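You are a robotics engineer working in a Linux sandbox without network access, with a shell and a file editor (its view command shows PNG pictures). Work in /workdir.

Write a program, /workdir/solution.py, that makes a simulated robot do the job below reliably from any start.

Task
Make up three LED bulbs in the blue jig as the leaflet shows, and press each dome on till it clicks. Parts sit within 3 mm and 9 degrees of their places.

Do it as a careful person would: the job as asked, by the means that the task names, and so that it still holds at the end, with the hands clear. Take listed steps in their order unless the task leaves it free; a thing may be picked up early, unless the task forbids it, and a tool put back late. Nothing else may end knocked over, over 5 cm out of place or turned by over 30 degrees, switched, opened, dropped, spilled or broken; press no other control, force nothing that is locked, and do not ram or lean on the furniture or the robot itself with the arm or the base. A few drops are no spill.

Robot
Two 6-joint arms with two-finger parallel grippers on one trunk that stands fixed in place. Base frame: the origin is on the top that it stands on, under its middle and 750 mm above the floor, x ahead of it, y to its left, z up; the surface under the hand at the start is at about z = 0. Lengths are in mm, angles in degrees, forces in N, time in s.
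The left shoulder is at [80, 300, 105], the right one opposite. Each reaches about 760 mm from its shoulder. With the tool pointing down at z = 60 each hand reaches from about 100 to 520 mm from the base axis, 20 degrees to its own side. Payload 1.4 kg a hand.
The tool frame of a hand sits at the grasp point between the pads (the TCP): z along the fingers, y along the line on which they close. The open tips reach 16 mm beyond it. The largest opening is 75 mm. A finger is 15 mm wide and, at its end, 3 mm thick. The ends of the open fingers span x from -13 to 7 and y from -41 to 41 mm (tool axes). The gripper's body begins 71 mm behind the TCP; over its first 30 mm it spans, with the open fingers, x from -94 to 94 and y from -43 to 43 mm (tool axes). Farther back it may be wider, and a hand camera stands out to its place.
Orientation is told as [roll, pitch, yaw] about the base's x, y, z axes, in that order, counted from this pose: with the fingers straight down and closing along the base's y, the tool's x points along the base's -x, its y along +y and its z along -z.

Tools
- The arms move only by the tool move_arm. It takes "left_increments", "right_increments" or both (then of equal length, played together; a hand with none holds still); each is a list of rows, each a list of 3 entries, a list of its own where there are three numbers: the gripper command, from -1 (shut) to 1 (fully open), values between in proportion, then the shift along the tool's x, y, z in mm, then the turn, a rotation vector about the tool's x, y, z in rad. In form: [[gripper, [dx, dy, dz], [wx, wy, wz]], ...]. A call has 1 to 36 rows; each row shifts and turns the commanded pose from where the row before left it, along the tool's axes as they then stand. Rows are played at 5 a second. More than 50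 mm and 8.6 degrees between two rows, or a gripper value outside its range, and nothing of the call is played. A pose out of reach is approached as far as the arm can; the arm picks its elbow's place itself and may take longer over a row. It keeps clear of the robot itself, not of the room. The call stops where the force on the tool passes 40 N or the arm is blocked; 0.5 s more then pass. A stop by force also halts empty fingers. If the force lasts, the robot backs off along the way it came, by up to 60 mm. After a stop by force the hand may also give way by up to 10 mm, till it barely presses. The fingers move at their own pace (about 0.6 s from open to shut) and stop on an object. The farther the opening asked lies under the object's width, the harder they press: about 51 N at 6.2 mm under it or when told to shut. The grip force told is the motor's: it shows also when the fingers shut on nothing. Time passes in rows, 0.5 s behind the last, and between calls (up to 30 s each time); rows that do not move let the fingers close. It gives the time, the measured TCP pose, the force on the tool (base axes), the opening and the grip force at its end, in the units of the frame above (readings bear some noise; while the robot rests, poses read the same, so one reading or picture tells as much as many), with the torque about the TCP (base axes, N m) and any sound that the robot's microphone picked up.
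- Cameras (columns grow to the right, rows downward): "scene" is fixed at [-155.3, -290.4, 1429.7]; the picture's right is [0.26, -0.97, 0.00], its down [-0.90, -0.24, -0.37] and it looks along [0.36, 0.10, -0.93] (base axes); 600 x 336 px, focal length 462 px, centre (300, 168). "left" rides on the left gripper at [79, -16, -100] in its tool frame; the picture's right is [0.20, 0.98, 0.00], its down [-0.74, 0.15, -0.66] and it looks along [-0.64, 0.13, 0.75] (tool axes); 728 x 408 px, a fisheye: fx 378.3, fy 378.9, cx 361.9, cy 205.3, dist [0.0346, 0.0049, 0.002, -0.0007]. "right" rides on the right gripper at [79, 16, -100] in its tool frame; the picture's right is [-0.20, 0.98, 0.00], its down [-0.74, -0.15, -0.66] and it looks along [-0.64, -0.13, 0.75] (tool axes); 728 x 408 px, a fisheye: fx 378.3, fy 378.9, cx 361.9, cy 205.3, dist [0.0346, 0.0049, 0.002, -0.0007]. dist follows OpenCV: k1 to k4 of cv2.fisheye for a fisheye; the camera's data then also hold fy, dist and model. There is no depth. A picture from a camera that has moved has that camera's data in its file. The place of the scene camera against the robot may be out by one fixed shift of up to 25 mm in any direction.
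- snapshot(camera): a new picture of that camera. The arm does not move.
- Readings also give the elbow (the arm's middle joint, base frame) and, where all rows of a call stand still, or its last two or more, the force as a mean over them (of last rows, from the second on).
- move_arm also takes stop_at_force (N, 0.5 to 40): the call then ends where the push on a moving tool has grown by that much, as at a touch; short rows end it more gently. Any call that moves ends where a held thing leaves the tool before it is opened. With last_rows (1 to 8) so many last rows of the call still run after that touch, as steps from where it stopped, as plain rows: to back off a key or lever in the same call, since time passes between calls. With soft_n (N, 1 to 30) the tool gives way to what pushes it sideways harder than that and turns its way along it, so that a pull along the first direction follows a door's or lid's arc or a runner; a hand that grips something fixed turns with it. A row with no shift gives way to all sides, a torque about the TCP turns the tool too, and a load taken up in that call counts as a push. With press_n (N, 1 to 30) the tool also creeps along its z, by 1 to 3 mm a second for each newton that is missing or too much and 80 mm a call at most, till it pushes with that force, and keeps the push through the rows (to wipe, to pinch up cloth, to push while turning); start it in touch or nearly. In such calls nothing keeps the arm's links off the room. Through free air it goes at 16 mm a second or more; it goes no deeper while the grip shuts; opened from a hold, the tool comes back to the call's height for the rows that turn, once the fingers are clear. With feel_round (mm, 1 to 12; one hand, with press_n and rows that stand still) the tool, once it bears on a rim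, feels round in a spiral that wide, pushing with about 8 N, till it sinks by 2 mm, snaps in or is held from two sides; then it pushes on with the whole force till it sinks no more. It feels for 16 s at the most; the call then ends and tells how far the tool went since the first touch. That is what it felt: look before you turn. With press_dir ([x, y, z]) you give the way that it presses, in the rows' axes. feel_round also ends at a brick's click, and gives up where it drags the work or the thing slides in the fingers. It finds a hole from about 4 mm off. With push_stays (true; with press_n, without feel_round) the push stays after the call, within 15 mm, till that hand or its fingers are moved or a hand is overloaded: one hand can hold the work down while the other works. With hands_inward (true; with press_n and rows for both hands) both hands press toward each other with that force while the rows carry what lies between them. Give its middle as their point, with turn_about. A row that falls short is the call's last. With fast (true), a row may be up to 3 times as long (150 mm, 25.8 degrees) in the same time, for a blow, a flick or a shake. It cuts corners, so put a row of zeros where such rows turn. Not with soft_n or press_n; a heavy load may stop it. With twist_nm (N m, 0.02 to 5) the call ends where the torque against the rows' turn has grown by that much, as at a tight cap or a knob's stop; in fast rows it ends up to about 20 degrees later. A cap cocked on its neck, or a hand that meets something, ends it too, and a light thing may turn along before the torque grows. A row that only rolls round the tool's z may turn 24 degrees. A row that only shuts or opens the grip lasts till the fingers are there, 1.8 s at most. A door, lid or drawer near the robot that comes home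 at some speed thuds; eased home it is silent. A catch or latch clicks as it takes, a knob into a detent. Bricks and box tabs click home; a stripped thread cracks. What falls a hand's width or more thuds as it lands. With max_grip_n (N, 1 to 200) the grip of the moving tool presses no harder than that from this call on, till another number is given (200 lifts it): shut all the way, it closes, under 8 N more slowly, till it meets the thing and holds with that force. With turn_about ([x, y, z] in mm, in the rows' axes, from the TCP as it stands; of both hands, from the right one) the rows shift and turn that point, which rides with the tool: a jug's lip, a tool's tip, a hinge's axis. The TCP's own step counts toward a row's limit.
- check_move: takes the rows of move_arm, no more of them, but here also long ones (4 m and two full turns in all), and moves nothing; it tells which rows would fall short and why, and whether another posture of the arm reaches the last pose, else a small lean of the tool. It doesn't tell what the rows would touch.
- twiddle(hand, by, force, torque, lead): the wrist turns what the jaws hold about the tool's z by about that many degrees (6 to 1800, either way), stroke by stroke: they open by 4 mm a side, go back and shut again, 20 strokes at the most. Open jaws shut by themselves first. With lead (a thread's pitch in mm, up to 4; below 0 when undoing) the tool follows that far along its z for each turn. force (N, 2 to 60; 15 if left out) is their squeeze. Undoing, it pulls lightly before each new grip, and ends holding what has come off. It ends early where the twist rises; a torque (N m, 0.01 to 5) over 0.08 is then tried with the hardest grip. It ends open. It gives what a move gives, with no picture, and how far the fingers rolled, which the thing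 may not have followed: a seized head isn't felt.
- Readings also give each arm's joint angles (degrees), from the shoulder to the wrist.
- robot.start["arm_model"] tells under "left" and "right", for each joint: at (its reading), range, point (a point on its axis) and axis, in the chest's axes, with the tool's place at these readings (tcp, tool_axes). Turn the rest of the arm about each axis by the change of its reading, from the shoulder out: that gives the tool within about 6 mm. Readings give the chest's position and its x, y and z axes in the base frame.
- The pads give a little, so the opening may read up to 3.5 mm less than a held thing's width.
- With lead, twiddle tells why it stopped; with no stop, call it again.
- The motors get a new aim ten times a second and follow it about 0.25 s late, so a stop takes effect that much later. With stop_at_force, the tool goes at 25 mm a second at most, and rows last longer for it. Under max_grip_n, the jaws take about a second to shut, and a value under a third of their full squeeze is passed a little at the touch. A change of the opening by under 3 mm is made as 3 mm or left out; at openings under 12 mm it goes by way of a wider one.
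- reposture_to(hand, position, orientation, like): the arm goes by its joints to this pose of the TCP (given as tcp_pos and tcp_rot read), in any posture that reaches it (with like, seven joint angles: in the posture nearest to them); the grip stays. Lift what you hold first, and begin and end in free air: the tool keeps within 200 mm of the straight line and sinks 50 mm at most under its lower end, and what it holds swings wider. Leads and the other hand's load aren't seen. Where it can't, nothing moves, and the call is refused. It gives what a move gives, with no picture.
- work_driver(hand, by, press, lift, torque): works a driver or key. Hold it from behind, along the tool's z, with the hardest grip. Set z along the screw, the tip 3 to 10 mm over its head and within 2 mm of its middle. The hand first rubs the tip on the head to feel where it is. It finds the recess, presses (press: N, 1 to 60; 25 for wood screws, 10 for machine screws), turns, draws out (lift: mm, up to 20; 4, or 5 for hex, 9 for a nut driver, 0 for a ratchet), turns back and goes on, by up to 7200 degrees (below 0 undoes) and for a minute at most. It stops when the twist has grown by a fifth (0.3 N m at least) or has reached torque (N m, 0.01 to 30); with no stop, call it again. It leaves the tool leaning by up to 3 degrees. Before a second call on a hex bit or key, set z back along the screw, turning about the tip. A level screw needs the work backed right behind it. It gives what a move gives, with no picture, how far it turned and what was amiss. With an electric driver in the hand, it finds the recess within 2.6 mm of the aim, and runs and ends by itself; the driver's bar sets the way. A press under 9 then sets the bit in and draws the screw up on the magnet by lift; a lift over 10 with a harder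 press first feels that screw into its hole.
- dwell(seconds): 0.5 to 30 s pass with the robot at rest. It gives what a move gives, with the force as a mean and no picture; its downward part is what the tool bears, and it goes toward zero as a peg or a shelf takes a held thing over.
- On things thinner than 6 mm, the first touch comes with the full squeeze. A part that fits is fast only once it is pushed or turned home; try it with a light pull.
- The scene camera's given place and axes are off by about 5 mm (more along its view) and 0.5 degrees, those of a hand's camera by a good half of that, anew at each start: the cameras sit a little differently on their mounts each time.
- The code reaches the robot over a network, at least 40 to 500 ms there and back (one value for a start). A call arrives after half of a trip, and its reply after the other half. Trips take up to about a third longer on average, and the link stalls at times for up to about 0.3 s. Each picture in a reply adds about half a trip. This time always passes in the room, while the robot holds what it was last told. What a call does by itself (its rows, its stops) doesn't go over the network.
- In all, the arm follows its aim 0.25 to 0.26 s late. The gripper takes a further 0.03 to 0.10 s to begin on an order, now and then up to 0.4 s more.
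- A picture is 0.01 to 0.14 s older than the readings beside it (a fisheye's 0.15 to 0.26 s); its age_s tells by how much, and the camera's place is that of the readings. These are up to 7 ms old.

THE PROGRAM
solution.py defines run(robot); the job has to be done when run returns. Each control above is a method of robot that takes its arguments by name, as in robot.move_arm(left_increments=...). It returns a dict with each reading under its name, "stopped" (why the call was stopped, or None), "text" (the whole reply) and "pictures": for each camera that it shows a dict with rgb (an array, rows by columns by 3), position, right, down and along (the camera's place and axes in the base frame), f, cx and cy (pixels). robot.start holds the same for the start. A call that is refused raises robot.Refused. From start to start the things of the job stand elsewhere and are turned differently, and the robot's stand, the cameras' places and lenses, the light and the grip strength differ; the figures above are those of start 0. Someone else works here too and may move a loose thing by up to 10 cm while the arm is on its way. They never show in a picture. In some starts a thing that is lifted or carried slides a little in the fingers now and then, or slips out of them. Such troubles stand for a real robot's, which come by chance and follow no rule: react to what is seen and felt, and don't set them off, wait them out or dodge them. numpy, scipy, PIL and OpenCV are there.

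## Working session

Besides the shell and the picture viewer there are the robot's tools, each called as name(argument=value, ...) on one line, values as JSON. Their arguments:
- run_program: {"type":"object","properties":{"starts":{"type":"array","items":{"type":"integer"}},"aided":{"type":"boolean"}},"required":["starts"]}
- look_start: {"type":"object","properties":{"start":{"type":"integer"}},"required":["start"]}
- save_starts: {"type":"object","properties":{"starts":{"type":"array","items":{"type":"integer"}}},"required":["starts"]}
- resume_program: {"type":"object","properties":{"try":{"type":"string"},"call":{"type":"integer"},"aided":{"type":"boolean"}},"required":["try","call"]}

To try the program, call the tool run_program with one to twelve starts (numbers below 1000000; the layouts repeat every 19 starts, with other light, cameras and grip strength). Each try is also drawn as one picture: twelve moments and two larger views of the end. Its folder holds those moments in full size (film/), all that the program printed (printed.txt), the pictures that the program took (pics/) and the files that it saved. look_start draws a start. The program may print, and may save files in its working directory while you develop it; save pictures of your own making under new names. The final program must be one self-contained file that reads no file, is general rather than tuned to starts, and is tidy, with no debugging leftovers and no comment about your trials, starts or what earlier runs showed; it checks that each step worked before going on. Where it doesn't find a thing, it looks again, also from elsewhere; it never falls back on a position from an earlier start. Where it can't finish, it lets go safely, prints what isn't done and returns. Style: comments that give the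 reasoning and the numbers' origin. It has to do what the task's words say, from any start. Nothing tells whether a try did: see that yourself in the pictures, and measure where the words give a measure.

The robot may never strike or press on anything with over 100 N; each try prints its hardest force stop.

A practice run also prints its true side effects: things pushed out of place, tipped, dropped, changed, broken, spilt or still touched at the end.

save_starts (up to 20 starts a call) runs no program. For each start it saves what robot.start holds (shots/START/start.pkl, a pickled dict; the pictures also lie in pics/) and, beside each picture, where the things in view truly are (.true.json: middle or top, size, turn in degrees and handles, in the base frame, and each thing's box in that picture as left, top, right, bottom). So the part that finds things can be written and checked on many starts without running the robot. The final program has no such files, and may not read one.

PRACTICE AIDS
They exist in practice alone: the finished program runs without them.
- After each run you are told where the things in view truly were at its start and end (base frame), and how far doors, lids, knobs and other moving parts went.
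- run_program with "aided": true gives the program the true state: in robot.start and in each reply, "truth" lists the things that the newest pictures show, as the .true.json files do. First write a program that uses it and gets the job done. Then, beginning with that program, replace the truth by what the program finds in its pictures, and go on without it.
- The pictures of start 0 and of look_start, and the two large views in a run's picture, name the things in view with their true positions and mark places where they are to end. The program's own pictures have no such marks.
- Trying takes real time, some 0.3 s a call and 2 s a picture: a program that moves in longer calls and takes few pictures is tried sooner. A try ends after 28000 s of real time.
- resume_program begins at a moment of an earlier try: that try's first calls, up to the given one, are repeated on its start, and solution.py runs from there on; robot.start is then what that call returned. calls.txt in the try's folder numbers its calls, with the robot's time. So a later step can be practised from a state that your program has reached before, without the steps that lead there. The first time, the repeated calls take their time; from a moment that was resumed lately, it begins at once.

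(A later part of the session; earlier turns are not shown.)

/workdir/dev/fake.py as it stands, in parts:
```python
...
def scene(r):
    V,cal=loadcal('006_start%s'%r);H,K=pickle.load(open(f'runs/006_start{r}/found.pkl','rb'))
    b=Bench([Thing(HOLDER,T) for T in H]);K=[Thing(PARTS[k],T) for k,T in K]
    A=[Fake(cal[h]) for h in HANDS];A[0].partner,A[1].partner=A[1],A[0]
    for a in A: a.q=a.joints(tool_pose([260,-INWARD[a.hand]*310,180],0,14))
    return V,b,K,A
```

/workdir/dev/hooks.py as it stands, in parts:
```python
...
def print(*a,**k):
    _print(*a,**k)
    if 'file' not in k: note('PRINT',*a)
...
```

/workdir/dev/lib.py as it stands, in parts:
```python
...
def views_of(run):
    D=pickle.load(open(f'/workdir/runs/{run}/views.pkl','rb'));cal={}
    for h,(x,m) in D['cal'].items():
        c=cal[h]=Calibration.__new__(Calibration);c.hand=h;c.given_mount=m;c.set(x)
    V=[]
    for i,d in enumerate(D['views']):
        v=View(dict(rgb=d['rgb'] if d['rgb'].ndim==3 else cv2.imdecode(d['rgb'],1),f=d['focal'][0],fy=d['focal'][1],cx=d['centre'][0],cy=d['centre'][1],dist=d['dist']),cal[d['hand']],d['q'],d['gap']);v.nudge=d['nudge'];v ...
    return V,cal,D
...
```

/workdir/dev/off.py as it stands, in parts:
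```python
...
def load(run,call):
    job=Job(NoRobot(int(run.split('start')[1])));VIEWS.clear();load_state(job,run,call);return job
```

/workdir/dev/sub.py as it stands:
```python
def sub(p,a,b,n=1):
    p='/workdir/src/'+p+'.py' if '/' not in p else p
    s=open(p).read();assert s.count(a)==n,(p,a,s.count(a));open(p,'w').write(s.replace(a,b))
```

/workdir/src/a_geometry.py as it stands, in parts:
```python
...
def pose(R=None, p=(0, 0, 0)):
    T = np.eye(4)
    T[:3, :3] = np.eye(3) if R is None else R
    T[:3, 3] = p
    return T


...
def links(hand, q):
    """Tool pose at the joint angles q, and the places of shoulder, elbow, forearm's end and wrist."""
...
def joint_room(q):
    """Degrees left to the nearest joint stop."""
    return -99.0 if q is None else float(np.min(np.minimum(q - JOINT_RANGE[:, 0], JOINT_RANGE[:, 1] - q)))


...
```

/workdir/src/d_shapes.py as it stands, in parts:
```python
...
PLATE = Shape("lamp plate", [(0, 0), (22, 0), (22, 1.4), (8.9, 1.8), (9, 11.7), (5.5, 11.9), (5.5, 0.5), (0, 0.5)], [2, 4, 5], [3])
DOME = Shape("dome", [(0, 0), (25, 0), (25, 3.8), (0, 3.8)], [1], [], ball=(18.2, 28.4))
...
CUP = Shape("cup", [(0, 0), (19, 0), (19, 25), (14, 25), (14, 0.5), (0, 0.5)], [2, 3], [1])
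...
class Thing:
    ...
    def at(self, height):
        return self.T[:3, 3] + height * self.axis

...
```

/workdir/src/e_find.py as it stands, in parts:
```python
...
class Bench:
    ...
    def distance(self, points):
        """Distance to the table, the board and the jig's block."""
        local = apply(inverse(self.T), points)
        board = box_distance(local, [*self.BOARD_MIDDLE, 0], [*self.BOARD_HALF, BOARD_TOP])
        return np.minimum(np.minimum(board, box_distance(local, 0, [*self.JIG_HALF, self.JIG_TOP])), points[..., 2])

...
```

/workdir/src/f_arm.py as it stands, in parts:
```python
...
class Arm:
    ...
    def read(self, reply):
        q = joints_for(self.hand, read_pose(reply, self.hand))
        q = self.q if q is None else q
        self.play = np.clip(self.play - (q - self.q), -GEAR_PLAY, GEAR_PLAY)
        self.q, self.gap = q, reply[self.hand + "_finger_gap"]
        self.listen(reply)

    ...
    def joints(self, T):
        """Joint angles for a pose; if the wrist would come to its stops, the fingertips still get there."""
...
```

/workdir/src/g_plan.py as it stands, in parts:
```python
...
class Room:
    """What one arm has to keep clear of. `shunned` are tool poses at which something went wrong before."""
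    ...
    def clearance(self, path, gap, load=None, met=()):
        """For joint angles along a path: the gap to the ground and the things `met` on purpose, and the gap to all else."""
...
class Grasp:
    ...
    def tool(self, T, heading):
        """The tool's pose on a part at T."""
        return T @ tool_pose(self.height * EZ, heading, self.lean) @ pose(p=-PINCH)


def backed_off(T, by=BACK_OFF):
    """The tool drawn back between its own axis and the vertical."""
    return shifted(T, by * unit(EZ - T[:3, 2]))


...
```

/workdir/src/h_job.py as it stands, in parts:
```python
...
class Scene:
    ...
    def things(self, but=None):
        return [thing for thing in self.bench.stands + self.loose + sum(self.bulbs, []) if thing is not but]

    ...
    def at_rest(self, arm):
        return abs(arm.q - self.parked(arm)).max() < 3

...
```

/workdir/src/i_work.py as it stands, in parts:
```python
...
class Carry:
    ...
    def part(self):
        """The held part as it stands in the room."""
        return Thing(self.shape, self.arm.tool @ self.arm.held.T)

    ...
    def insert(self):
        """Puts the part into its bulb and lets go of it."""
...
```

run_program(starts=[77,81,72,73,78,69,70,82], aided=true)

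```text
start 77: the program ran to its end; ended at 1038 s after 383 calls; force stops 0; side effects: none; picture: runs/040_start77/film.png
truly, at the start (base frame, mm): bulb housing middle [234.0, 149.0, 45.0], turned 82.0 degrees; green driver board middle [341.0, -63.0, 26.0], turned 9.0 degrees; yellow-dotted lamp plate middle [254.0, -300.0, 26.0], turned -90.0 degrees; bulb housing middle [339.0, 406.0, 20.0], turned -168.0 degrees; green driver board middle [359.0, 230.0, 26.0], turned 106.0 degrees; yellow-dotted lamp plate middle [254.0, -375.0, 26.0], turned -90.0 degrees; bulb housing middle [456.0, 193.0, 45.0], turned -64.0 degrees; green driver board middle [156.0, 270.0, 26.0], turned -175.0 degrees; yellow-dotted lamp plate middle [254.0, -450.0, 26.0], turned -90.0 degrees; opal dome middle [426.0, -179.0, 35.0], turned -16.0 degrees; opal dome middle [338.0, -335.0, 35.0], turned 50.0 degrees; opal dome middle [336.0, -524.0, 35.0], turned 40.0 degrees; bulb job board middle [309.0, -90.0, 19.0], turned -90.0 degrees; blue bulb jig middle [264.0, -90.0, 35.0], turned -90.0 degrees; bulb leaflet middle [577.0, -101.0, 133.0], turned -91.0 degrees
truly, at the end (base frame, mm): bulb housing middle [264.0, -90.0, 73.0], turned 92.0 degrees; green driver board middle [265.0, 5.0, 94.0], turned 72.0 degrees; yellow-dotted lamp plate middle [265.0, 5.0, 99.0], turned -15.0 degrees; bulb housing middle [264.0, -185.0, 73.0], turned -88.0 degrees; green driver board middle [265.0, -89.0, 94.0], turned 61.0 degrees; bulb housing middle [264.0, 5.0, 73.0], turned -87.0 degrees; green driver board middle [265.0, -185.0, 94.0], turned -158.0 degrees; opal dome middle [264.0, 5.0, 123.0], turned 0.0 degrees; opal dome middle [264.0, -90.0, 123.0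], turned 110.0 degrees; opal dome middle [264.0, -185.0, 123.0], turned 116.0 degrees; blue bulb jig middle [264.0, -90.0, 35.0], turned -90.0 degrees; bulb job board middle [309.0, -90.0, 19.0], turned -90.0 degrees; bulb leaflet middle [577.0, -101.0, 133.0], turned -91.0 degrees

start 81: the program ran to its end; ended at 824 s after 359 calls; force stops 0; side effects: none; picture: runs/040_start81/film.png
truly, at the start (base frame, mm): bulb housing middle [229.0, 103.0, 45.0], turned 122.0 degrees; green driver board middle [432.0, -8.0, 26.0], turned 177.0 degrees; yellow-dotted lamp plate middle [304.0, -300.0, 26.0], turned -90.0 degrees; bulb housing middle [398.0, 394.0, 20.0], turned 23.0 degrees; green driver board middle [495.0, 142.0, 26.0], turned -178.0 degrees; yellow-dotted lamp plate middle [304.0, -375.0, 26.0], turned -90.0 degrees; bulb housing middle [261.0, 334.0, 45.0], turned 179.0 degrees; green driver board middle [339.0, 273.0, 26.0], turned 139.0 degrees; yellow-dotted lamp plate middle [304.0, -450.0, 26.0], turned -90.0 degrees; opal dome middle [437.0, -206.0, 35.0], turned -43.0 degrees; opal dome middle [288.0, -546.0, 30.0], turned -177.0 degrees; opal dome middle [430.0, -380.0, 35.0], turned -29.0 degrees; bulb job board middle [359.0, -90.0, 19.0], turned -90.0 degrees; blue bulb jig middle [314.0, -90.0, 35.0], turned -90.0 degrees; bulb leaflet middle [625.0, -43.0, 133.0], turned -90.0 degrees
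truly, at the end (base frame, mm): bulb housing middle [314.0, -185.0, 73.0], turned 91.0 degrees; bulb housing middle [314.0, -90.0, 73.0], turned -87.0 degrees; bulb housing middle [314.0, 5.0, 73.0], turned 88.0 degrees; opal dome middle [314.0, -185.0, 123.0], turned -57.0 degrees; opal dome middle [314.0, 5.0, 123.0], turned -11.0 degrees; opal dome middle [314.0, -90.0, 123.0], turned 32.0 degrees; blue bulb jig middle [314.0, -90.0, 35.0], turned -90.0 degrees; bulb job board middle [359.0, -90.0, 19.0], turned -90.0 degrees

start 72: the program ran to its end; ended at 828 s after 350 calls; force stops 0; side effects: none; picture: runs/040_start72/film.png
truly, at the start (base frame, mm): bulb housing middle [286.0, 382.0, 19.0], turned 169.0 degrees; green driver board middle [472.0, 71.0, 26.0], turned -78.0 degrees; yellow-dotted lamp plate middle [304.0, -300.0, 26.0], turned -90.0 degrees; bulb housing middle [325.0, 251.0, 45.0], turned 159.0 degrees; green driver board middle [264.0, 186.0, 26.0], turned -175.0 degrees; yellow-dotted lamp plate middle [304.0, -375.0, 26.0], turned -90.0 degrees; bulb housing middle [408.0, 340.0, 45.0], turned -98.0 degrees; green driver board middle [489.0, 186.0, 26.0], turned -94.0 degrees; yellow-dotted lamp plate middle [304.0, -450.0, 26.0], turned -90.0 degrees; opal dome middle [457.0, -312.0, 35.0], turned 38.0 degrees; opal dome middle [235.0, -331.0, 35.0], turned -105.0 degrees; opal dome middle [482.0, -421.0, 35.0], turned 161.0 degrees; bulb job board middle [359.0, -90.0, 19.0], turned -90.0 degrees; blue bulb jig middle [314.0, -90.0, 35.0], turned -90.0 degrees; bulb leaflet middle [628.0, -49.0, 133.0], turned -92.0 degrees
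truly, at the end (base frame, mm): bulb housing middle [314.0, -185.0, 73.0], turned 90.0 degrees; green driver board middle [315.0, -185.0, 94.0], turned -107.0 degrees; yellow-dotted lamp plate middle [315.0, -90.0, 99.0], turned -45.0 degrees; bulb housing middle [314.0, -90.0, 73.0], turned 91.0 degrees; green driver board middle [314.0, 5.0, 94.0], turned 127.0 degrees; yellow-dotted lamp plate middle [314.0, 5.0, 99.0], turned -18.0 degrees; bulb housing middle [314.0, 5.0, 73.0], turned -88.0 degrees; green driver board middle [315.0, -90.0, 94.0], turned -121.0 degrees; yellow-dotted lamp plate middle [315.0, -185.0, 99.0], turned -35.0 degrees; opal dome middle [314.0, -90.0, 123.0], turned 82.0 degrees; opal dome middle [314.0, -185.0, 123.0], turned -30.0 degrees; opal dome middle [314.0, 5.0, 123.0], turned -140.0 degrees; blue bulb jig middle [314.0, -90.0, 35.0], turned -90.0 degrees; bulb job board middle [359.0, -90.0, 19.0], turned -90.0 degrees

start 73: the program ran to its end; ended at 1002 s after 391 calls; force stops 0; side effects: none; picture: runs/040_start73/film.png
truly, at the start (base frame, mm): bulb housing middle [215.0, 110.0, 45.0], turned 116.0 degrees; green driver board middle [454.0, -183.0, 26.0], turned -174.0 degrees; yellow-dotted lamp plate middle [304.0, -400.0, 26.0], turned -90.0 degrees; bulb housing middle [226.0, 283.0, 20.0], turned -166.0 degrees; green driver board middle [374.0, 218.0, 26.0], turned 180.0 degrees; yellow-dotted lamp plate middle [304.0, -475.0, 26.0], turned -90.0 degrees; bulb housing middle [210.0, -7.0, 45.0], turned -40.0 degrees; green driver board middle [485.0, 139.0, 26.0], turned 163.0 degrees; yellow-dotted lamp plate middle [304.0, -550.0, 26.0], turned -90.0 degrees; opal dome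 middle [456.0, -312.0, 35.0], turned -169.0 degrees; opal dome middle [212.0, -306.0, 35.0], turned 75.0 degrees; opal dome middle [211.0, -439.0, 35.0], turned 167.0 degrees; bulb job board middle [359.0, -190.0, 19.0], turned -90.0 degrees; blue bulb jig middle [314.0, -190.0, 35.0], turned -90.0 degrees; bulb leaflet middle [626.0, -234.0, 133.0], turned -89.0 degrees
truly, at the end (base frame, mm): bulb housing middle [314.0, -95.0, 73.0], turned 87.0 degrees; green driver board middle [314.0, -190.0, 94.0], turned 151.0 degrees; bulb housing middle [314.0, -285.0, 73.0], turned -89.0 degrees; green driver board middle [314.0, -95.0, 94.0], turned 113.0 degrees; bulb housing middle [314.0, -190.0, 73.0], turned -88.0 degrees; green driver board middle [314.0, -286.0, 94.0], turned 55.0 degrees; opal dome middle [314.0, -190.0, 123.0], turned 175.0 degrees; opal dome middle [314.0, -95.0, 123.0], turned -165.0 degrees; opal dome middle [314.0, -285.0, 123.0], turned -114.0 degrees; blue bulb jig middle [314.0, -190.0, 35.0], turned -90.0 degrees; bulb job board middle [359.0, -190.0, 19.0], turned -90.0 degrees; bulb leaflet middle [626.0, -234.0, 133.0], turned -89.0 degrees
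Setback: the housing is not where it was
Setback: the housing is not where it was

start 78: the program ran to its end; ended at 859 s after 350 calls; force stops 0; side effects: none; picture: runs/040_start78/film.png
truly, at the start (base frame, mm): bulb housing middle [418.0, 254.0, 45.0], turned 48.0 degrees; green driver board middle [417.0, -48.0, 26.0], turned 34.0 degrees; yellow-dotted lamp plate middle [304.0, -300.0, 26.0], turned -90.0 degrees; bulb housing middle [221.0, 131.0, 45.0], turned -58.0 degrees; green driver board middle [384.0, 163.0, 26.0], turned 160.0 degrees; yellow-dotted lamp plate middle [304.0, -375.0, 26.0], turned -90.0 degrees; bulb housing middle [276.0, 310.0, 45.0], turned 51.0 degrees; green driver board middle [422.0, 375.0, 9.0], turned 33.0 degrees; yellow-dotted lamp plate middle [304.0, -450.0, 26.0], turned -90.0 degrees; opal dome middle [466.0, -142.0, 35.0], turned -99.0 degrees; opal dome middle [376.0, -335.0, 35.0], turned 103.0 degrees; opal dome middle [492.0, -374.0, 35.0], turned -129.0 degrees; bulb job board middle [359.0, -90.0, 19.0], turned -90.0 degrees; blue bulb jig middle [314.0, -90.0, 35.0], turned -90.0 degrees; bulb leaflet middle [621.0, -90.0, 133.0], turned -90.0 degrees
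truly, at the end (base frame, mm): bulb housing middle [314.0, -90.0, 73.0], turned 91.0 degrees; yellow-dotted lamp plate middle [315.0, -90.0, 99.0], turned -62.0 degrees; bulb housing middle [314.0, -185.0, 73.0], turned -88.0 degrees; yellow-dotted lamp plate middle [314.0, -185.0, 99.0], turned -43.0 degrees; bulb housing middle [314.0, 5.0, 73.0], turned 92.0 degrees; green driver board middle [315.0, -90.0, 94.0], turned -176.0 degrees; yellow-dotted lamp plate middle [314.0, 5.0, 99.0], turned -21.0 degrees; opal dome middle [314.0, -185.0, 123.0], turned -132.0 degrees; opal dome middle [314.0, -90.0, 123.0], turned 160.0 degrees; opal dome middle [314.0, 5.0, 123.0], turned -85.0 degrees; blue bulb jig middle [314.0, -90.0, 35.0], turned -90.0 degrees; bulb job board middle [359.0, -90.0, 19.0], turned -90.0 degrees; bulb leaflet middle [621.0, -90.0, 133.0], turned -90.0 degrees

start 69: the program ran to its end; ended at 878 s after 347 calls; force stops 0; side effects: none; picture: runs/040_start69/film.png
truly, at the start (base frame, mm): bulb housing middle [221.0, 170.0, 45.0], turned -162.0 degrees; green driver board middle [460.0, -93.0, 26.0], turned -80.0 degrees; yellow-dotted lamp plate middle [304.0, -400.0, 26.0], turned -90.0 degrees; bulb housing middle [205.0, -121.0, 45.0], turned 117.0 degrees; green driver board middle [395.0, 282.0, 9.0], turned -178.0 degrees; yellow-dotted lamp plate middle [304.0, -475.0, 26.0], turned -90.0 degrees; bulb housing middle [445.0, 110.0, 45.0], turned -150.0 degrees; green driver board middle [242.0, 45.0, 26.0], turned 68.0 degrees; yellow-dotted lamp plate middle [304.0, -550.0, 26.0], turned -90.0 degrees; opal dome middle [463.0, -242.0, 35.0], turned -149.0 degrees; opal dome middle [408.0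, -423.0, 35.0], turned -168.0 degrees; opal dome middle [467.0, -536.0, 35.0], turned -133.0 degrees; bulb job board middle [359.0, -190.0, 19.0], turned -90.0 degrees; blue bulb jig middle [314.0, -190.0, 35.0], turned -90.0 degrees; bulb leaflet middle [621.0, -190.0, 133.0], turned -90.0 degrees
truly, at the end (base frame, mm): bulb housing middle [314.0, -285.0, 73.0], turned 89.0 degrees; green driver board middle [314.0, -189.0, 94.0], turned -125.0 degrees; yellow-dotted lamp plate middle [315.0, -94.0, 99.0], turned -25.0 degrees; bulb housing middle [314.0, -190.0, 73.0], turned 90.0 degrees; green driver board middle [315.0, -95.0, 94.0], turned 4.0 degrees; yellow-dotted lamp plate middle [315.0, -284.0, 99.0], turned -67.0 degrees; bulb housing middle [314.0, -95.0, 73.0], turned -92.0 degrees; green driver board middle [315.0, -284.0, 94.0], turned 10.0 degrees; yellow-dotted lamp plate middle [315.0, -190.0, 99.0], turned -10.0 degrees; opal dome middle [314.0, -285.0, 123.0], turned 152.0 degrees; opal dome middle [314.0, -95.0, 123.0], turned -106.0 degrees; opal dome middle [314.0, -190.0, 123.0], turned -71.0 degrees; blue bulb jig middle [314.0, -190.0, 35.0], turned -90.0 degrees; bulb job board middle [359.0, -190.0, 19.0], turned -90.0 degrees; bulb leaflet middle [621.0, -190.0, 133.0], turned -90.0 degrees

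start 70: the program ran to its end; ended at 1144 s after 431 calls; force stops 0; side effects: none; picture: runs/040_start70/film.png
truly, at the start (base frame, mm): bulb housing middle [392.0, 87.0, 45.0], turned 99.0 degrees; green driver board middle [444.0, -162.0, 26.0], turned -61.0 degrees; yellow-dotted lamp plate middle [304.0, -400.0, 26.0], turned -90.0 degrees; bulb housing middle [478.0, 119.0, 45.0], turned 169.0 degrees; green driver board middle [177.0, 152.0, 9.0], turned 122.0 degrees; yellow-dotted lamp plate middle [304.0, -475.0, 26.0], turned -90.0 degrees; bulb housing middle [278.0, 133.0, 45.0], turned 75.0 degrees; green driver board middle [461.0, 203.0, 26.0], turned -145.0 degrees; yellow-dotted lamp plate middle [304.0, -550.0, 26.0], turned -90.0 degrees; opal dome middle [409.0, -251.0, 35.0], turned -52.0 degrees; opal dome middle [350.0, -627.0, 35.0], turned 175.0 degrees; opal dome middle [489.0, -531.0, 35.0], turned 111.0 degrees; bulb job board middle [359.0, -190.0, 19.0], turned -90.0 degrees; blue bulb jig middle [314.0, -190.0, 35.0], turned -90.0 degrees; bulb leaflet middle [628.0, -158.0, 133.0], turned -90.0 degrees
truly, at the end (base frame, mm): bulb housing middle [314.0, -190.0, 73.0], turned -89.0 degrees; green driver board middle [314.0, -190.0, 94.0], turned -104.0 degrees; bulb housing middle [314.0, -285.0, 73.0], turned 90.0 degrees; green driver board middle [314.0, -285.0, 94.0], turned -120.0 degrees; bulb housing middle [314.0, -95.0, 73.0], turned 92.0 degrees; green driver board middle [314.0, -95.0, 94.0], turned 170.0 degrees; opal dome middle [314.0, -190.0, 123.0], turned -82.0 degrees; opal dome middle [314.0, -285.0, 123.0], turned -143.0 degrees; opal dome middle [314.0, -95.0, 123.0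], turned 172.0 degrees; blue bulb jig middle [314.0, -190.0, 35.0], turned -90.0 degrees; bulb job board middle [359.0, -190.0, 19.0], turned -90.0 degrees; bulb leaflet middle [628.0, -158.0, 133.0], turned -90.0 degrees
Setback: the housing is not where it was
Setback: left hand out of reach, approached as far as the arm can
Setback: left hand out of reach, approached as far as the arm can
Setback: no free way
Setback: no free way

start 82: the program ran to its end; ended at 879 s after 357 calls; force stops 0; side effects: none; picture: runs/040_start82/film.png
truly, at the start (base frame, mm): bulb housing middle [234.0, 38.0, 45.0], turned 91.0 degrees; green driver board middle [465.0, -236.0, 26.0], turned -112.0 degrees; yellow-dotted lamp plate middle [304.0, -400.0, 26.0], turned -90.0 degrees; bulb housing middle [458.0, 221.0, 45.0], turned -110.0 degrees; green driver board middle [430.0, 79.0, 26.0], turned 86.0 degrees; yellow-dotted lamp plate middle [304.0, -475.0, 26.0], turned -90.0 degrees; bulb housing middle [306.0, 265.0, 33.0], turned 53.0 degrees; green driver board middle [458.0, 134.0, 26.0], turned -149.0 degrees; yellow-dotted lamp plate middle [304.0, -550.0, 26.0], turned -90.0 degrees; opal dome middle [420.0, -343.0, 35.0], turned -151.0 degrees; opal dome middle [325.0, -645.0, 30.0], turned 126.0 degrees; opal dome middle [218.0, -504.0, 35.0], turned 39.0 degrees; bulb job board middle [359.0, -190.0, 19.0], turned -90.0 degrees; blue bulb jig middle [314.0, -190.0, 35.0], turned -90.0 degrees; bulb leaflet middle [626.0, -201.0, 133.0], turned -91.0 degrees
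truly, at the end (base frame, mm): bulb housing middle [314.0, -190.0, 73.0], turned 90.0 degrees; green driver board middle [315.0, -285.0, 94.0], turned -159.0 degrees; yellow-dotted lamp plate middle [315.0, -95.0, 99.0], turned -38.0 degrees; bulb housing middle [314.0, -285.0, 73.0], turned -93.0 degrees; green driver board middle [315.0, -190.0, 94.0], turned 68.0 degrees; yellow-dotted lamp plate middle [315.0, -190.0, 99.0], turned -50.0 degrees; bulb housing middle [314.0, -95.0, 73.0], turned 89.0 degrees; green driver board middle [315.0, -95.0, 94.0], turned -180.0 degrees; yellow-dotted lamp plate middle [315.0, -285.0, 99.0], turned -45.0 degrees; opal dome middle [314.0, -95.0, 123.0], turned -121.0 degrees; opal dome middle [314.0, -190.0, 123.0], turned -178.0 degrees; opal dome middle [314.0, -285.0, 123.0], turned 84.0 degrees; blue bulb jig middle [314.0, -190.0, 35.0], turned -90.0 degrees; bulb job board middle [359.0, -190.0, 19.0], turned -90.0 degrees; bulb leaflet middle [626.0, -201.0, 133.0], turned -91.0 degrees
Setback: the driver board is not where it was
```

```bash
cd /workdir; python3 - <<'E'
import sys; sys.path.insert(0,'dev')
from sub import sub
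sub('i_work','''        if plan or not upright or part.tilt < 50 or shape is PLATE:
            return plan
        if shape is DOME:  # on the board it would roll over again; a cup holds it, 3.7 mm down in its mouth
            spots = [pose(p=cup.at(CUP.height - 3.7)) for cup in self.scene.bench.cups
                     if all(other.distance(cup.at(40)) > 30 for other in self.scene.loose)]
''','''        if plan or not upright or part.tilt < 50 or shape in (PLATE, DOME):  # these two do not stay on their sides
            return plan
''')
E
grep -n "cups" src/*.py; grep -v "reach \[\|push\|press\|dip\|nest" runs/040_start70/log.txt | cut -c1-220 | sed -n 1,110p
```

```text
src/e_find.py:85:        self.cups = [Thing(CUP, self.T @ pose(p=[-10, y, BOARD_TOP])) for y in (215, 290, 365)]
src/e_find.py:86:        self.stands = self.pedestals + self.cups
[52 v24] calibrated [ 0.21  0.64  0.39  1.07  0.44 -3.79  0.02 -2.16 -1.2   0.05 -0.79 -0.   -2.88  1.57 -0.38 -0.03 -0.02  0.14] [ 0.35  0.8   0.4   1.26  2.    0.24 -0.02  2.16 -1.87  0.25 -1.12  0.    0.49  0.4   1.51
[52 v24] found ho [474. 118.  45.] t1 0.86 ho [387.  86.  45.] t0 0.86 ho [273. 133.  45.] t0 0.83 dr [ 438. -163.   26.] t0 0.85 dr [457. 203.  25.] t2 0.82 la [ 298. -401.   26.] t0 0.88 la [ 298. -477.   26.] t0 0.87 
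[52 v24] CHECKPOINT 52 cpu 25 sim 107.5
[52 v24] pins 75.07 0.4
[52 v24] PLAN housing left 6.17 lean 30 h 56.0 [272.89 132.78  45.11] 0.53 -> [308.12 -95.89  40.  ] 0.0
[54 v25] take housing left 30 [272.89 132.78  45.11] 0.53 [ 0.11  0.08 -0.24  0.49  0.07 -0.  ] 0.71
[58 v25] gap 54.2 55.6 [-0.73 -0.66  0.03  0.1  -0.1  -0.09]
[61 v26] held [ 0.27  0.44 -0.12  0.28  0.26 -0.16] [0.95 0.81 0.19 0.37 0.42 0.79 0.32 0.23 0.23 0.31]
[70 v27] inspect housing 0.74 0.38 0.08
[70 v27] CHECKPOINT 70 cpu 29 sim None
[70 v27] pins -9.03 0.67
[70 v27] pins -81.03 1.21
[70 v27] PLAN housing right 5.16 lean 30 h 56.0 [386.99  86.46  45.13] 0.72 -> [ 307.96 -191.07   40.  ] 0.0
[73 v28] take housing right 30 [386.99  86.46  45.13] 0.72 [-1.46  0.17 -0.24 -0.46  0.07 -0.01] 0.0
[78 v30] confirm housing 0.0 [381.71  84.3   47.94] 2.45
[78 v30] PRINT Setback: the housing is not where it was
[84 v31] spot housing [386.99  86.46  22.  ] [333.  64.  31.] t73 1.03
[89 v33] confirm housing 1.1 [332.65  63.72  31.41] 73.73
[89 v33] pins -9.04 0.79
[89 v33] PLAN housing left 4.01 lean 20 h 56.0 [473.78 118.35  45.21] 1.69 -> [233.21 -40.96  12.  ] 0.0
[92 v34] take housing left 20 [473.78 118.35  45.21] 1.69 [-1.44  0.36  0.13  0.24  1.54 -0.  ] 0.76
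[97 v34] gap 53.8 55.6 [ 0.52  0.15 -0.2  -0.02  0.02 -0.01]
[100 v35] held [ 0.18  0.49 -1.29  0.32  0.64 -0.12] [0.85 0.75 0.22 0.29 0.26 0.32 0.29 0.28 0.22 0.22]
[106 v36] spot housing [233.39 -41.23  44.23] [233. -40.  45.] t0 0.79
[111 v38] confirm housing 0.74 [233.05 -39.81  45.09] 0.27
[111 v38] CHECKPOINT 111 cpu 44 sim None
[111 v38] pins -48.19 0.41
[111 v38] PLAN housing right 1.27 lean 20 h 56.0 [233.05 -39.81  45.09] 0.27 -> [ 307.81 -286.28   40.  ] 0.0
[113 v39] take housing right 20 [233.05 -39.81  45.09] 0.27 [ 0.09  0.58 -0.55  0.12  0.06  0.  ] 0.75
[117 v39] gap 54.2 55.6 [ 0.61  0.33  1.3   0.16 -0.19  0.09]
[120 v40] held [-0.54 -0.62  0.24  0.06  0.2  -0.02] [0.93 0.8  0.29 0.25 0.43 0.35 0.31 0.26 0.18 0.26]
[129 v41] inspect housing 0.75 0.67 0.24
[129 v41] CHECKPOINT 129 cpu 46 sim None
[129 v41] PLAN housing left 33.56 lean 50 h 56.0 [332.65  63.72  31.41] 73.73 -> [233.21 -40.96  12.  ] 0.0
[132 v42] take housing left 50 [332.65  63.72  31.41] 73.73 [ 0.26  0.07 -0.21  0.09 -0.19  0.26] 0.92
[136 v42] gap 54.6 55.6 [ 0.41 -0.43  1.   -0.34 -0.09  0.02]
[139 v43] held [ 1.5   0.29  1.56  0.67  2.36 -0.83] [0.89 0.78 0.44 0.42 0.95 0.64 0.79 0.12 0.29 0.34]
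[146 v44] spot housing [233.07 -41.34  45.67] [234. -41.  45.] t1 0.94
[151 v46] confirm housing 0.72 [233.26 -41.19  45.18] 0.31
[151 v46] CHECKPOINT 151 cpu 53 sim None
[151 v46] pins 8.85 0.36
[151 v46] PLAN housing right 3.35 lean 10 h 56.0 [233.26 -41.19  45.18] 0.31 -> [ 307.96 -191.07   40.  ] 0.0
[153 v47] take housing right 10 [233.26 -41.19  45.18] 0.31 [-0.2  -0.09 -0.51  0.01  0.03  0.  ] 0.64
[157 v47] gap 54.2 55.6 [ 0.1   0.05 -0.37 -0.15 -0.12  0.07]
[160 v48] held [-0.39  0.11 -0.29 -0.45 -0.02  0.08] [1.05 0.9  0.36 0.21 0.47 0.5  0.35 0.3  0.32 0.31]
[169 v49] inspect housing 0.84 0.4 0.4
[169 v49] CHECKPOINT 169 cpu 55 sim None
[169 v49] PLAN driver board left 4.56 lean 30 h 18.0 [456.68 202.96  25.37] 2.9 -> [308.12 -95.89  80.  ] 0.0
[172 v50] take driver board left 30 [456.68 202.96  25.37] 2.9 [ 0.2  -0.04 -0.23 -1.68 -0.63 -0.09] 0.82
[176 v50] gap 9.0 9.6 [-0.02 -0.89  0.04 -0.28  0.03 -0.09]
[179 v51] held [ 0.03  1.08 -0.65 -0.17 -0.35  0.1 ] [0.93 0.8  0.8  0.54 0.28 0.35 0.2  0.19 0.22 0.23]
[190 v52] inspect driver board 0.49 0.9 2.86
[190 v52] CHECKPOINT 190 cpu 56 sim None
[190 v52] PLAN driver board right 4.85 lean 10 h 18.0 [ 438.35 -163.42   25.58] 0.67 -> [ 307.96 -191.07   80.  ] 0.0
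[193 v53] take driver board right 10 [ 438.35 -163.42   25.58] 0.67 [ 0.17  0.47 -0.49  0.4   0.15  0.  ] 0.74
[198 v53] gap 9.0 9.6 [-0.75 -0.18 -1.06 -0.15  0.2   0.12]
[201 v54] held [-0.77 -0.58  0.03  0.15 -0.85 -0.02] [1.01 0.87 0.87 0.87 0.87 0.87 0.27 0.3  0.38 0.24]
[212 v55] inspect driver board 0.67 1.11 0.85
[212 v55] CHECKPOINT 212 cpu 57 sim None
[212 v55] PLAN driver board left 17.97 lean 80 h 18.0 [170.97 152.15   9.58] 115.56 -> [428.74 -83.68  22.03] 40.0
[215 v56] take driver board left 80 [170.97 152.15   9.58] 115.56 [ 0.04  0.34  0.05 -0.3  -1.16  0.67] 0.78
[216 v56] KEY left hand out of reach, approached as far as the arm can row 2 (row 2: the arm would meet the robot's body; short by 6.0 mm and 1.0 degrees)
[216 v56] PRINT Setback: left hand out of reach, approached as far as the arm can
[219 v56] PLAN driver board left 26.66 lean 80 h 18.0 [170.97 152.15   9.58] 115.56 -> [228.82 -33.36  22.03] 40.0
[220 v56] KEY left hand out of reach, approached as far as the arm can row 5 (row 5: the arm would meet the robot's body; short by 3.0 mm and 0.0 degrees)
[220 v56] PRINT Setback: left hand out of reach, approached as far as the arm can
[223 v56] PLAN driver board left 42.88 lean -80 h 0.6 [170.97 152.15   9.58] 115.56 -> [397.51 -83.62  22.03] 40.0
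[223 v56] PRINT Setback: no free way
[226 v56] PLAN driver board left 54.64 lean -80 h 0.6 [170.97 152.15   9.58] 115.56 -> [ 397.43 -133.62   22.03] 40.0
[226 v56] PRINT Setback: no free way
[229 v56] KEY the left forearm leant on something, up to 21 N 
[229 v56] PLAN driver board left 23.55 lean 100 h 0.6 [170.97 152.15   9.58] 115.56 -> [ 245.61 -140.96   27.09] 113.0
[230 v56] KEY the left forearm leant on something, up to 19 N 
[231 v57] take driver board left 100 [170.97 152.15   9.58] 115.56 [ 0.16  0.41 -0.17 -0.02 -0.18  0.05] 0.8
[235 v57] gap 29.6 31.2 [-0.34 -0.18 -0.28  0.02 -0.07  0.12]
[238 v58] held [ 0.1   0.59 -0.36  0.04  0.08  0.25] [0.9  0.75 0.39 0.62 0.6  0.61 0.33 0.58 0.37 0.3 ]
[245 v59] spot driver board [ 234.28 -141.9    21.71] [ 232. -143.   19.] t115 0.74
[250 v61] confirm driver board 0.56 [ 233.38 -143.     22.63] 121.78
[250 v61] CHECKPOINT 250 cpu 305 sim None
[250 v61] PLAN driver board right 17.73 lean 80 h 18.0 [ 233.38 -143.     22.63] 121.78 -> [227.   -47.16  22.03] 40.0
[252 v62] take driver board right 80 [ 233.38 -143.     22.63] 121.78 [ 0.64 -0.15 -0.39  0.07  1.93  0.05] 0.75
[258 v62] gap 9.0 9.6 [ 0.59  0.97  1.61  0.41 -0.45  0.02]
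[261 v63] held [ 0.01 -0.09  0.44 -0.   -1.02  0.02] [0.87 0.82 0.59 0.   0.35 0.3  0.82 0.16 0.03 0.3 ]
[267 v64] spot driver board [233.04 -41.1   31.71] [228. -47.  24.] t3 0.79
[272 v66] confirm driver board 0.77 [226.97 -48.1   25.98] 0.46
[272 v66] CHECKPOINT 272 cpu 314 sim None
[272 v66] PLAN driver board right 5.9 lean 30 h 18.0 [226.97 -48.1   25.98] 0.46 -> [ 307.81 -286.28   80.  ] 0.0
[275 v67] take driver board right 30 [226.97 -48.1   25.98] 0.46 [ 0.4  -0.09 -0.41 -0.05 -1.25 -0.01] 0.78
[280 v67] gap 9.0 9.6 [-0.15 -0.25 -0.25 -0.3   0.01  0.1 ]
[283 v68] held [-0.42 -0.68  0.19  0.3  -1.34 -0.17] [0.94 0.81 0.83 0.81 0.29 0.83 0.21 0.21 0.21 0.23]
[294 v69] inspect driver board 0.66 0.76 0.25
[294 v69] CHECKPOINT 294 cpu 316 sim None
[294 v69] PLAN lamp plate right 1.26 lean 10 h 9.3 [ 297.26 -551.52   25.87] 0.66 -> [ 307.96 -191.07   93.  ] 0.0
[296 v70] take lamp plate right 10 [ 297.26 -551.52   25.87] 0.66 [ 0.05 -0.16 -0.08  0.47  0.01 -0.  ] 0.76
[300 v70] gap 16.8 18.0 [ 0.51 -0.04 -0.77  0.14 -0.13  0.02]
[303 v71] held [ 0.39 -0.52  0.03 -0.13  0.05  0.02] [0.91 0.77 0.77 0.77 0.77 0.77 0.77 0.18 0.27 0.31]
[312 v72] inspect lamp plate 0.7 2.62 0.43
[312 v72] CHECKPOINT 312 cpu 317 sim None
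[312 v72] PLAN lamp plate right 1.46 lean 10 h 9.3 [ 297.5  -476.52   25.7 ] 0.25 -> [308.12 -95.89  93.  ] 0.0
[314 v73] take lamp plate right 10 [ 297.5  -476.52   25.7 ] 0.25 [-0.01 -0.16 -0.01  0.09 -0.06  0.  ] 0.78
[319 v73] gap 16.8 18.0 [-0.3   0.24 -0.35 -0.01  0.14 -0.04]
[322 v74] held [ 0.42 -0.59 -0.31  0.13  0.02 -0.02] [0.92 0.78 0.78 0.77 0.78 0.78 0.78 0.18 0.28 0.15]
[332 v75] inspect lamp plate 0.68 1.57 0.32
[332 v75] CHECKPOINT 332 cpu 318 sim None
[332 v75] PLAN lamp plate right 1.44 lean 10 h 9.3 [ 297.53 -401.31   26.03] 0.69 -> [ 307.81 -286.28   93.  ] 0.0
[334 v76] take lamp plate right 10 [ 297.53 -401.31   26.03] 0.69 [-0.06  0.04  0.03  0.48  0.34 -0.  ] 0.72
[338 v76] gap 16.0 18.0 [ 1.08  0.04 -0.72  0.12 -0.09 -0.26]
[341 v77] held [-0.02 -0.52  0.25  0.01 -0.24 -0.  ] [0.83 0.68 0.71 0.7  0.69 0.7  0.5  0.18 0.22 0.26]
[350 v78] inspect lamp plate 0.71 2.17 0.17
[350 v78] CHECKPOINT 350 cpu 319 sim None
```

```bash
cd /workdir; grep -H "KEY" runs/0[34]*/log.txt | grep -v "heard\|KEY truth" | cut -c1-200 | awk -F: '{print $1": "$2$3}' | sed 's#runs/##; s#/log.txt##' | head -40; sed -n 212,234p runs/040_start70/calls.txt | cut -c1-160; ls runs/040_start70 runs/040_start70/film
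```

```text
034_start32: [180 v45] KEY left hand out of reach, approached as far as the arm can row 2 (row 2 the arm would meet the robot's body; short by 10.0 mm and 1.0 degrees)
034_start32: [186 v46] KEY left hand out of reach, approached as far as the arm can row 2 (row 2 the arm would meet the robot's body; short by 10.0 mm and 1.0 degrees)
034_start32: [192 v47] KEY left hand out of reach, approached as far as the arm can row 2 (row 2 the arm would meet the robot's body; short by 8.0 mm and 1.0 degrees)
034_start32: [198 v48] KEY left hand out of reach, approached as far as the arm can row 2 (row 2 the arm would meet the robot's body; short by 8.0 mm and 1.0 degrees)
034_start32: [204 v49] KEY left hand out of reach, approached as far as the arm can row 2 (row 2 the arm would meet the robot's body; short by 9.0 mm and 1.0 degrees)
034_start32: [210 v50] KEY left hand out of reach, approached as far as the arm can row 2 (row 2 the arm would meet the robot's body; short by 9.0 mm and 1.0 degrees)
034_start32: [216 v51] KEY left hand out of reach, approached as far as the arm can row 2 (row 2 the arm would meet the robot's body; short by 7.0 mm and 1.0 degrees)
034_start32: [222 v52] KEY left hand out of reach, approached as far as the arm can row 2 (row 2 the arm would meet the robot's body; short by 7.0 mm and 1.0 degrees)
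034_start32: [228 v53] KEY left hand out of reach, approached as far as the arm can row 2 (row 2 the arm would meet the robot's body; short by 8.0 mm and 1.0 degrees)
034_start32: [234 v54] KEY left hand out of reach, approached as far as the arm can row 2 (row 2 the arm would meet the robot's body; short by 9.0 mm and 1.0 degrees)
034_start32: [240 v55] KEY left hand out of reach, approached as far as the arm can row 2 (row 2 the arm would meet the robot's body; short by 10.0 mm and 1.0 degrees)
034_start32: [246 v56] KEY left hand out of reach, approached as far as the arm can row 2 (row 2 the arm would meet the robot's body; short by 7.0 mm and 1.0 degrees)
034_start32: [252 v57] KEY left hand out of reach, approached as far as the arm can row 2 (row 2 the arm would meet the robot's body; short by 8.0 mm and 1.0 degrees)
037_start42: [106 v34] KEY stopped in row 8 (left hand) the held thing left the tool; the commanded pose is now the measured one
037_start51: [199 v46] KEY left hand out of reach, approached as far as the arm can row 2 (row 2 the arm would meet the robot's body; short by 6.0 mm and 1.0 degrees)
037_start51: [205 v47] KEY left hand out of reach, approached as far as the arm can row 2 (row 2 the arm would meet the robot's body; short by 10.0 mm and 1.0 degrees)
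037_start60: [278 v58] KEY right hand out of reach, approached as far as the arm can row 8 (row 8 the arm would meet the robot's body; short by 3.0 mm and 0.0 degrees)
037_start60: [284 v59] KEY right hand out of reach, approached as far as the arm can row 8 (row 8 the arm would meet the robot's body; short by 4.0 mm and 1.0 degrees)
038_start57: [298 v80] KEY stopped in row 2 (right hand) the held thing left the tool; the commanded pose is now the measured one
040_start70: [216 v56] KEY left hand out of reach, approached as far as the arm can row 2 (row 2 the arm would meet the robot's body; short by 6.0 mm and 1.0 degrees)
040_start70: [220 v56] KEY left hand out of reach, approached as far as the arm can row 5 (row 5 the arm would meet the robot's body; short by 3.0 mm and 0.0 degrees)
040_start70: [229 v56] KEY the left forearm leant on something, up to 21 N 
040_start70: [230 v56] KEY the left forearm leant on something, up to 19 N 
040_start72: [1 v-1] KEY head pan, tilt [-9.9, 58.3]
040_start72: [3 v0] KEY head pan, tilt [-9.9, 58.3]
040_start72: [5 v1] KEY head pan, tilt [-9.9, 58.3]
040_start72: [7 v2] KEY head pan, tilt [-9.9, 58.3]
040_start72: [9 v3] KEY head pan, tilt [-9.9, 58.3]
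040_start72: [11 v4] KEY head pan, tilt [-9.9, 58.3]
040_start72: [13 v5] KEY head pan, tilt [-9.9, 58.3]
040_start72: [15 v6] KEY head pan, tilt [-9.9, 58.3]
040_start72: [17 v7] KEY head pan, tilt [-9.9, 58.3]
040_start72: [19 v8] KEY head pan, tilt [-9.9, 58.3]
040_start72: [21 v9] KEY head pan, tilt [-9.9, 58.3]
040_start72: [23 v10] KEY head pan, tilt [-9.9, 58.3]
040_start72: [25 v11] KEY head pan, tilt [-9.9, 58.3]
040_start72: [27 v12] KEY head pan, tilt [-9.9, 58.3]
040_start72: [29 v13] KEY head pan, tilt [-9.9, 58.3]
040_start72: [30 v13] KEY head pan, tilt [-9.9, 58.3]
040_start72: [32 v14] KEY head pan, tilt [-9.9, 58.3]
212 521.4 s snapshot
213 530.2 s move_arm
214 539.7 s move_arm
215 540.0 s snapshot
216 541.6 s move_arm
217 542.7 s move_arm
218 544.1 s move_arm
219 547.8 s move_arm
220 558.1 s move_arm
221 559.2 s move_arm
222 560.4 s move_arm
223 563.9 s move_arm
224 579.8 s move_arm
225 581.0 s move_arm
226 584.6 s move_arm
227 601.6 s move_arm
228 603.0 s move_arm
229 606.7 s move_arm
230 639.8 s move_arm
231 640.1 s snapshot
232 644.2 s move_arm
233 646.6 s move_arm
234 647.6 s move_arm
runs/040_start70:
calls.txt
film
film.png
log.txt
pics
printed.txt
solution.py
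views.pkl

runs/040_start70/film:
00_0s.png
01_38s.png
02_80s.png
03_108s.png
04_185s.png
05_260s.png
06_370s.png
07_513s.png
08_752s.png
09_880s.png
10_1029s.png
11_1144s.png
```

```bash
cd /workdir; cat dev/off.py; cat dev/show.py; cat dev/t44.py; cat dev/brief.py
```

```text
"""offline job from a checkpoint: job=load('025_start0',349)"""
exec(open('/workdir/dev/lib.py').read())
import os,re;os.chdir('/tmp')
exec(open("/workdir/dev/hooks.py").read());print=_print;note=lambda *a:_print(*a)
class NoRobot:
    Refused=Exception
    def __init__(s,n): s.start=pickle.load(open('/workdir/shots/%d/start.pkl'%(n%19),'rb'))
def load(run,call):
    job=Job(NoRobot(int(run.split('start')[1])));VIEWS.clear();load_state(job,run,call);return job
"""show.py run i j k ... : views with the fitted things drawn (c = crop round the last fit)"""
exec(open('/workdir/dev/lib.py').read())
SH={s.name:s for s in (*PARTS,HOLDER,CUP,PEDESTAL)}
run=sorted(glob.glob('/workdir/runs/%s*'%sys.argv[1]))[0].split('/')[-1];V,cal,D=views_of(run);ims=[];crop='c' in sys.argv;raw='r' in sys.argv
for i in [int(a) for a in sys.argv[2:] if a.lstrip('-').isdigit()]:
    v=V[i];M=D['views'][i].get('marks',[]);last={n:Thing(SH[n],T) for n,T in M}
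    marks=[] if raw else [(Trace(t,v,[o for o in last.values() if o is not t]).uv,c) for t,c in zip(last.values(),[(255,0,0),(0,0,255),(0,200,0),(255,0,255)]*9)]
    if crop and last:
        t=list(last.values())[0];ims.append(zoom(v,v.project(t.middle),1.7*max(np.hypot(t.shape.radius,t.shape.height/2),28)*378/np.linalg.norm(t.middle-v.eye),330,marks,i))
    else: ims.append(zoom(v,size=500,marks=marks,label=i))
tile(ims,3 if crop else 2)
"""all detour plans at the checkpoints before each detour in the given runs"""
exec(open('/workdir/dev/off.py').read())
for run in sys.argv[1:]:
  L=open('/workdir/runs/%s/log.txt'%run).read().split('\n');cp=None;seen=set()
  for l in L:
    if 'CHECKPOINT' in l: cp=int(l.split()[3])
    m=re.search(r'PLAN (.*?) (left|right) .*\] (\S+) -> ',l)
    if m and float(m.group(3))>50 and m.group(1) not in seen:
        seen.add(m.group(1));job=load(run,cp);sc=job.scene;shape=SHAPES[m.group(1)];t=time.time();out=[]
        part=max([p for p in sc.loose if p.shape is shape],key=lambda p:p.tilt);out.append('%s t%d'%(part.middle.round(),part.tilt))
        for _ in range(4):
            plan=job.detour(part,job.seats(shape))
            out.append(plan and '%s c%d l%d h%.0f o%.0f -> %s t%d'%(plan.arm.hand,plan.cost,plan.grasp.lean,plan.grasp.height,plan.grasp.opening,plan.part_at[:2,3].round(),angle(plan.part_at[:3,2],EZ)))
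            if not plan or angle(plan.part_at[:3,2],EZ)<50: break
            part.T=plan.part_at
        print(run,shape.name,out,'%.0fs'%(time.time()-t),flush=True)
"""brief.py RUN [from_call [to_call]]: compact log"""
import re,sys
lo,hi=[int(a) for a in sys.argv[2:4]]+[0,10**6][len(sys.argv[2:4]):]
line=[]
def flush():
    if line: print('   ',' '.join(line));line.clear()
sq=lambda s:re.sub(r'\s+',' ',s).replace('[ ','[').replace(' ]',']')
for l in open('/workdir/runs/%s/log.txt'%sys.argv[1]):
    m=re.match(r'\[(\d+) v(-?\d+)\]',l)
    if m and not lo<=int(m.group(1))<=hi: continue
    if '  push' in l:
        k=re.search(r'push (\d) (\d) \[(.*)\]',l);v=[float(x) for x in k.group(3).split()];line.append('%s%s(%.1f,%.1f,%.1f)'%(k.group(1),'t'*(7-int(k.group(2))>0),*v[:3]))
    elif '  dip' in l: line.append('dip%.1f'%float(re.search(r'dip \[(.*)\]',l).group(1).split()[2]))
    elif '  press' in l: line.append('p'+l.split()[3])
    elif '] held ' in l: k=re.findall(r'\[(.*?)\]',l);v=[float(x) for x in k[1].split()];b=[float(x) for x in k[2].split()];line.append('v%s h(%.1f,%.1f,%.1f,%.0f°|%.2f,%.2f)'%(m.group(2),*v[:3],v[4],b[0]-.14,max(b[1:])))
    elif ' nest ' in l: line.append('n'+sq(l.split('nest')[1]).strip())
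    elif ' gap ' in l: line.append('gap'+l.split()[3])
    elif '] take ' in l: line.append('v%s take%s'%(m.group(2),sq(l[l.rindex('['):]).strip()))
    elif ' inspect ' in l: line.append('v%s insp '%m.group(2)+' '.join(l.split()[-3:]))
    elif 'heard snap' in l: line.append('SNAP')
    elif 'reach [' in l or 'CHECKPOINT' in l or 'calibrated' in l: pass
    else: flush();print(sq(l)[:330])
flush()
```

```bash
cd /workdir; cat > dev/t45.py <<'E'
exec(open('/workdir/dev/off.py').read())
job=load('040_start70',212);sc=job.scene
V,cal,D=views_of('040_start70')
arm=sc.arms[0]
for i in (56,57):
    q=V[i].q;print(i,q,arm.calibration.tool(q)[:3,3],arm.calibration.tool(q)[:3,2]);print(links('left',q)[1])
T=arm.calibration.tool(V[56].q)
for k in range(5):
    T=backed_off(T);q=arm.calibration.joints(T);print(k,T[:3,3],q,joint_room(q));print(links('left',q)[1].round())
    print(Room(sc.bench,sc.things(),arm,sc.arms[1].q).clearance([q],27))
print(sc.bench.T[:3,3], sc.arms[1].q, sc.at_rest(sc.arms[1]))
E
python3 dev/t45.py
```

```text
56 [105.92 -17.11 147.66  58.66 122.43 -65.07] [148.5  152.59  55.78] [ 0.58  0.01 -0.82]
[[ 54.51 280.77 105.  ]
 [ 75.82 355.45 357.32]
 [ 14.05 138.92 243.64]
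 [ 17.29 150.3  170.6 ]]
57 [ 81.31 -10.21 131.37  68.91 105.62 -87.81] [172.87 142.87  68.87] [ 0.26  0.24 -0.94]
[[ 63.02 280.23 105.  ]
 [ 55.95 326.48 364.82]
 [ 92.31  88.55 289.37]
 [ 90.36 101.35 216.51]]
0 [135.75 152.41  95.79] [110.17 -19.5  139.51  71.83 121.5  -60.16] 16.173318294599497
[[ 53. 281. 105.]
 [ 83. 364. 354.]
 [ -0. 137. 283.]
 [  5. 151. 211.]]
(array([50.]), array([14.42]))
1 [123.   152.23 135.81] [114.19 -19.77 130.5   83.47 120.46 -55.62] 4.52733237788604
[[ 52. 282. 105.]
 [ 88. 363. 353.]
 [-14. 135. 323.]
 [ -7. 151. 251.]]
(array([50.]), array([15.07]))
2 [110.25 152.06 175.83] [117.96 -18.47 120.66  94.12 119.33 -51.45] -6.118644409172845
[[ 51. 282. 105.]
 [ 90. 356. 355.]
 [-28. 133. 362.]
 [-19. 152. 291.]]
(array([50.]), array([22.02]))
3 [ 97.5  151.88 215.85] [121.47 -15.89 109.87 104.19 118.17 -47.65] -16.186816157280475
[[ 50. 283. 105.]
 [ 87. 345. 359.]
 [-42. 133. 402.]
 [-30. 152. 331.]]
(array([50.]), array([29.58]))
4 [ 84.75 151.71 255.86] [124.73 -12.13  97.84 114.07 116.99 -44.2 ] -26.069384855470574
[[ 49. 284. 105.]
 [ 80. 329. 363.]
 [-56. 132. 441.]
 [-42. 153. 372.]]
(array([50.]), array([29.68]))
[ 307.96 -191.08    0.  ] [22.03 -0.11 98.61 71.02 88.42  7.22] False
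```

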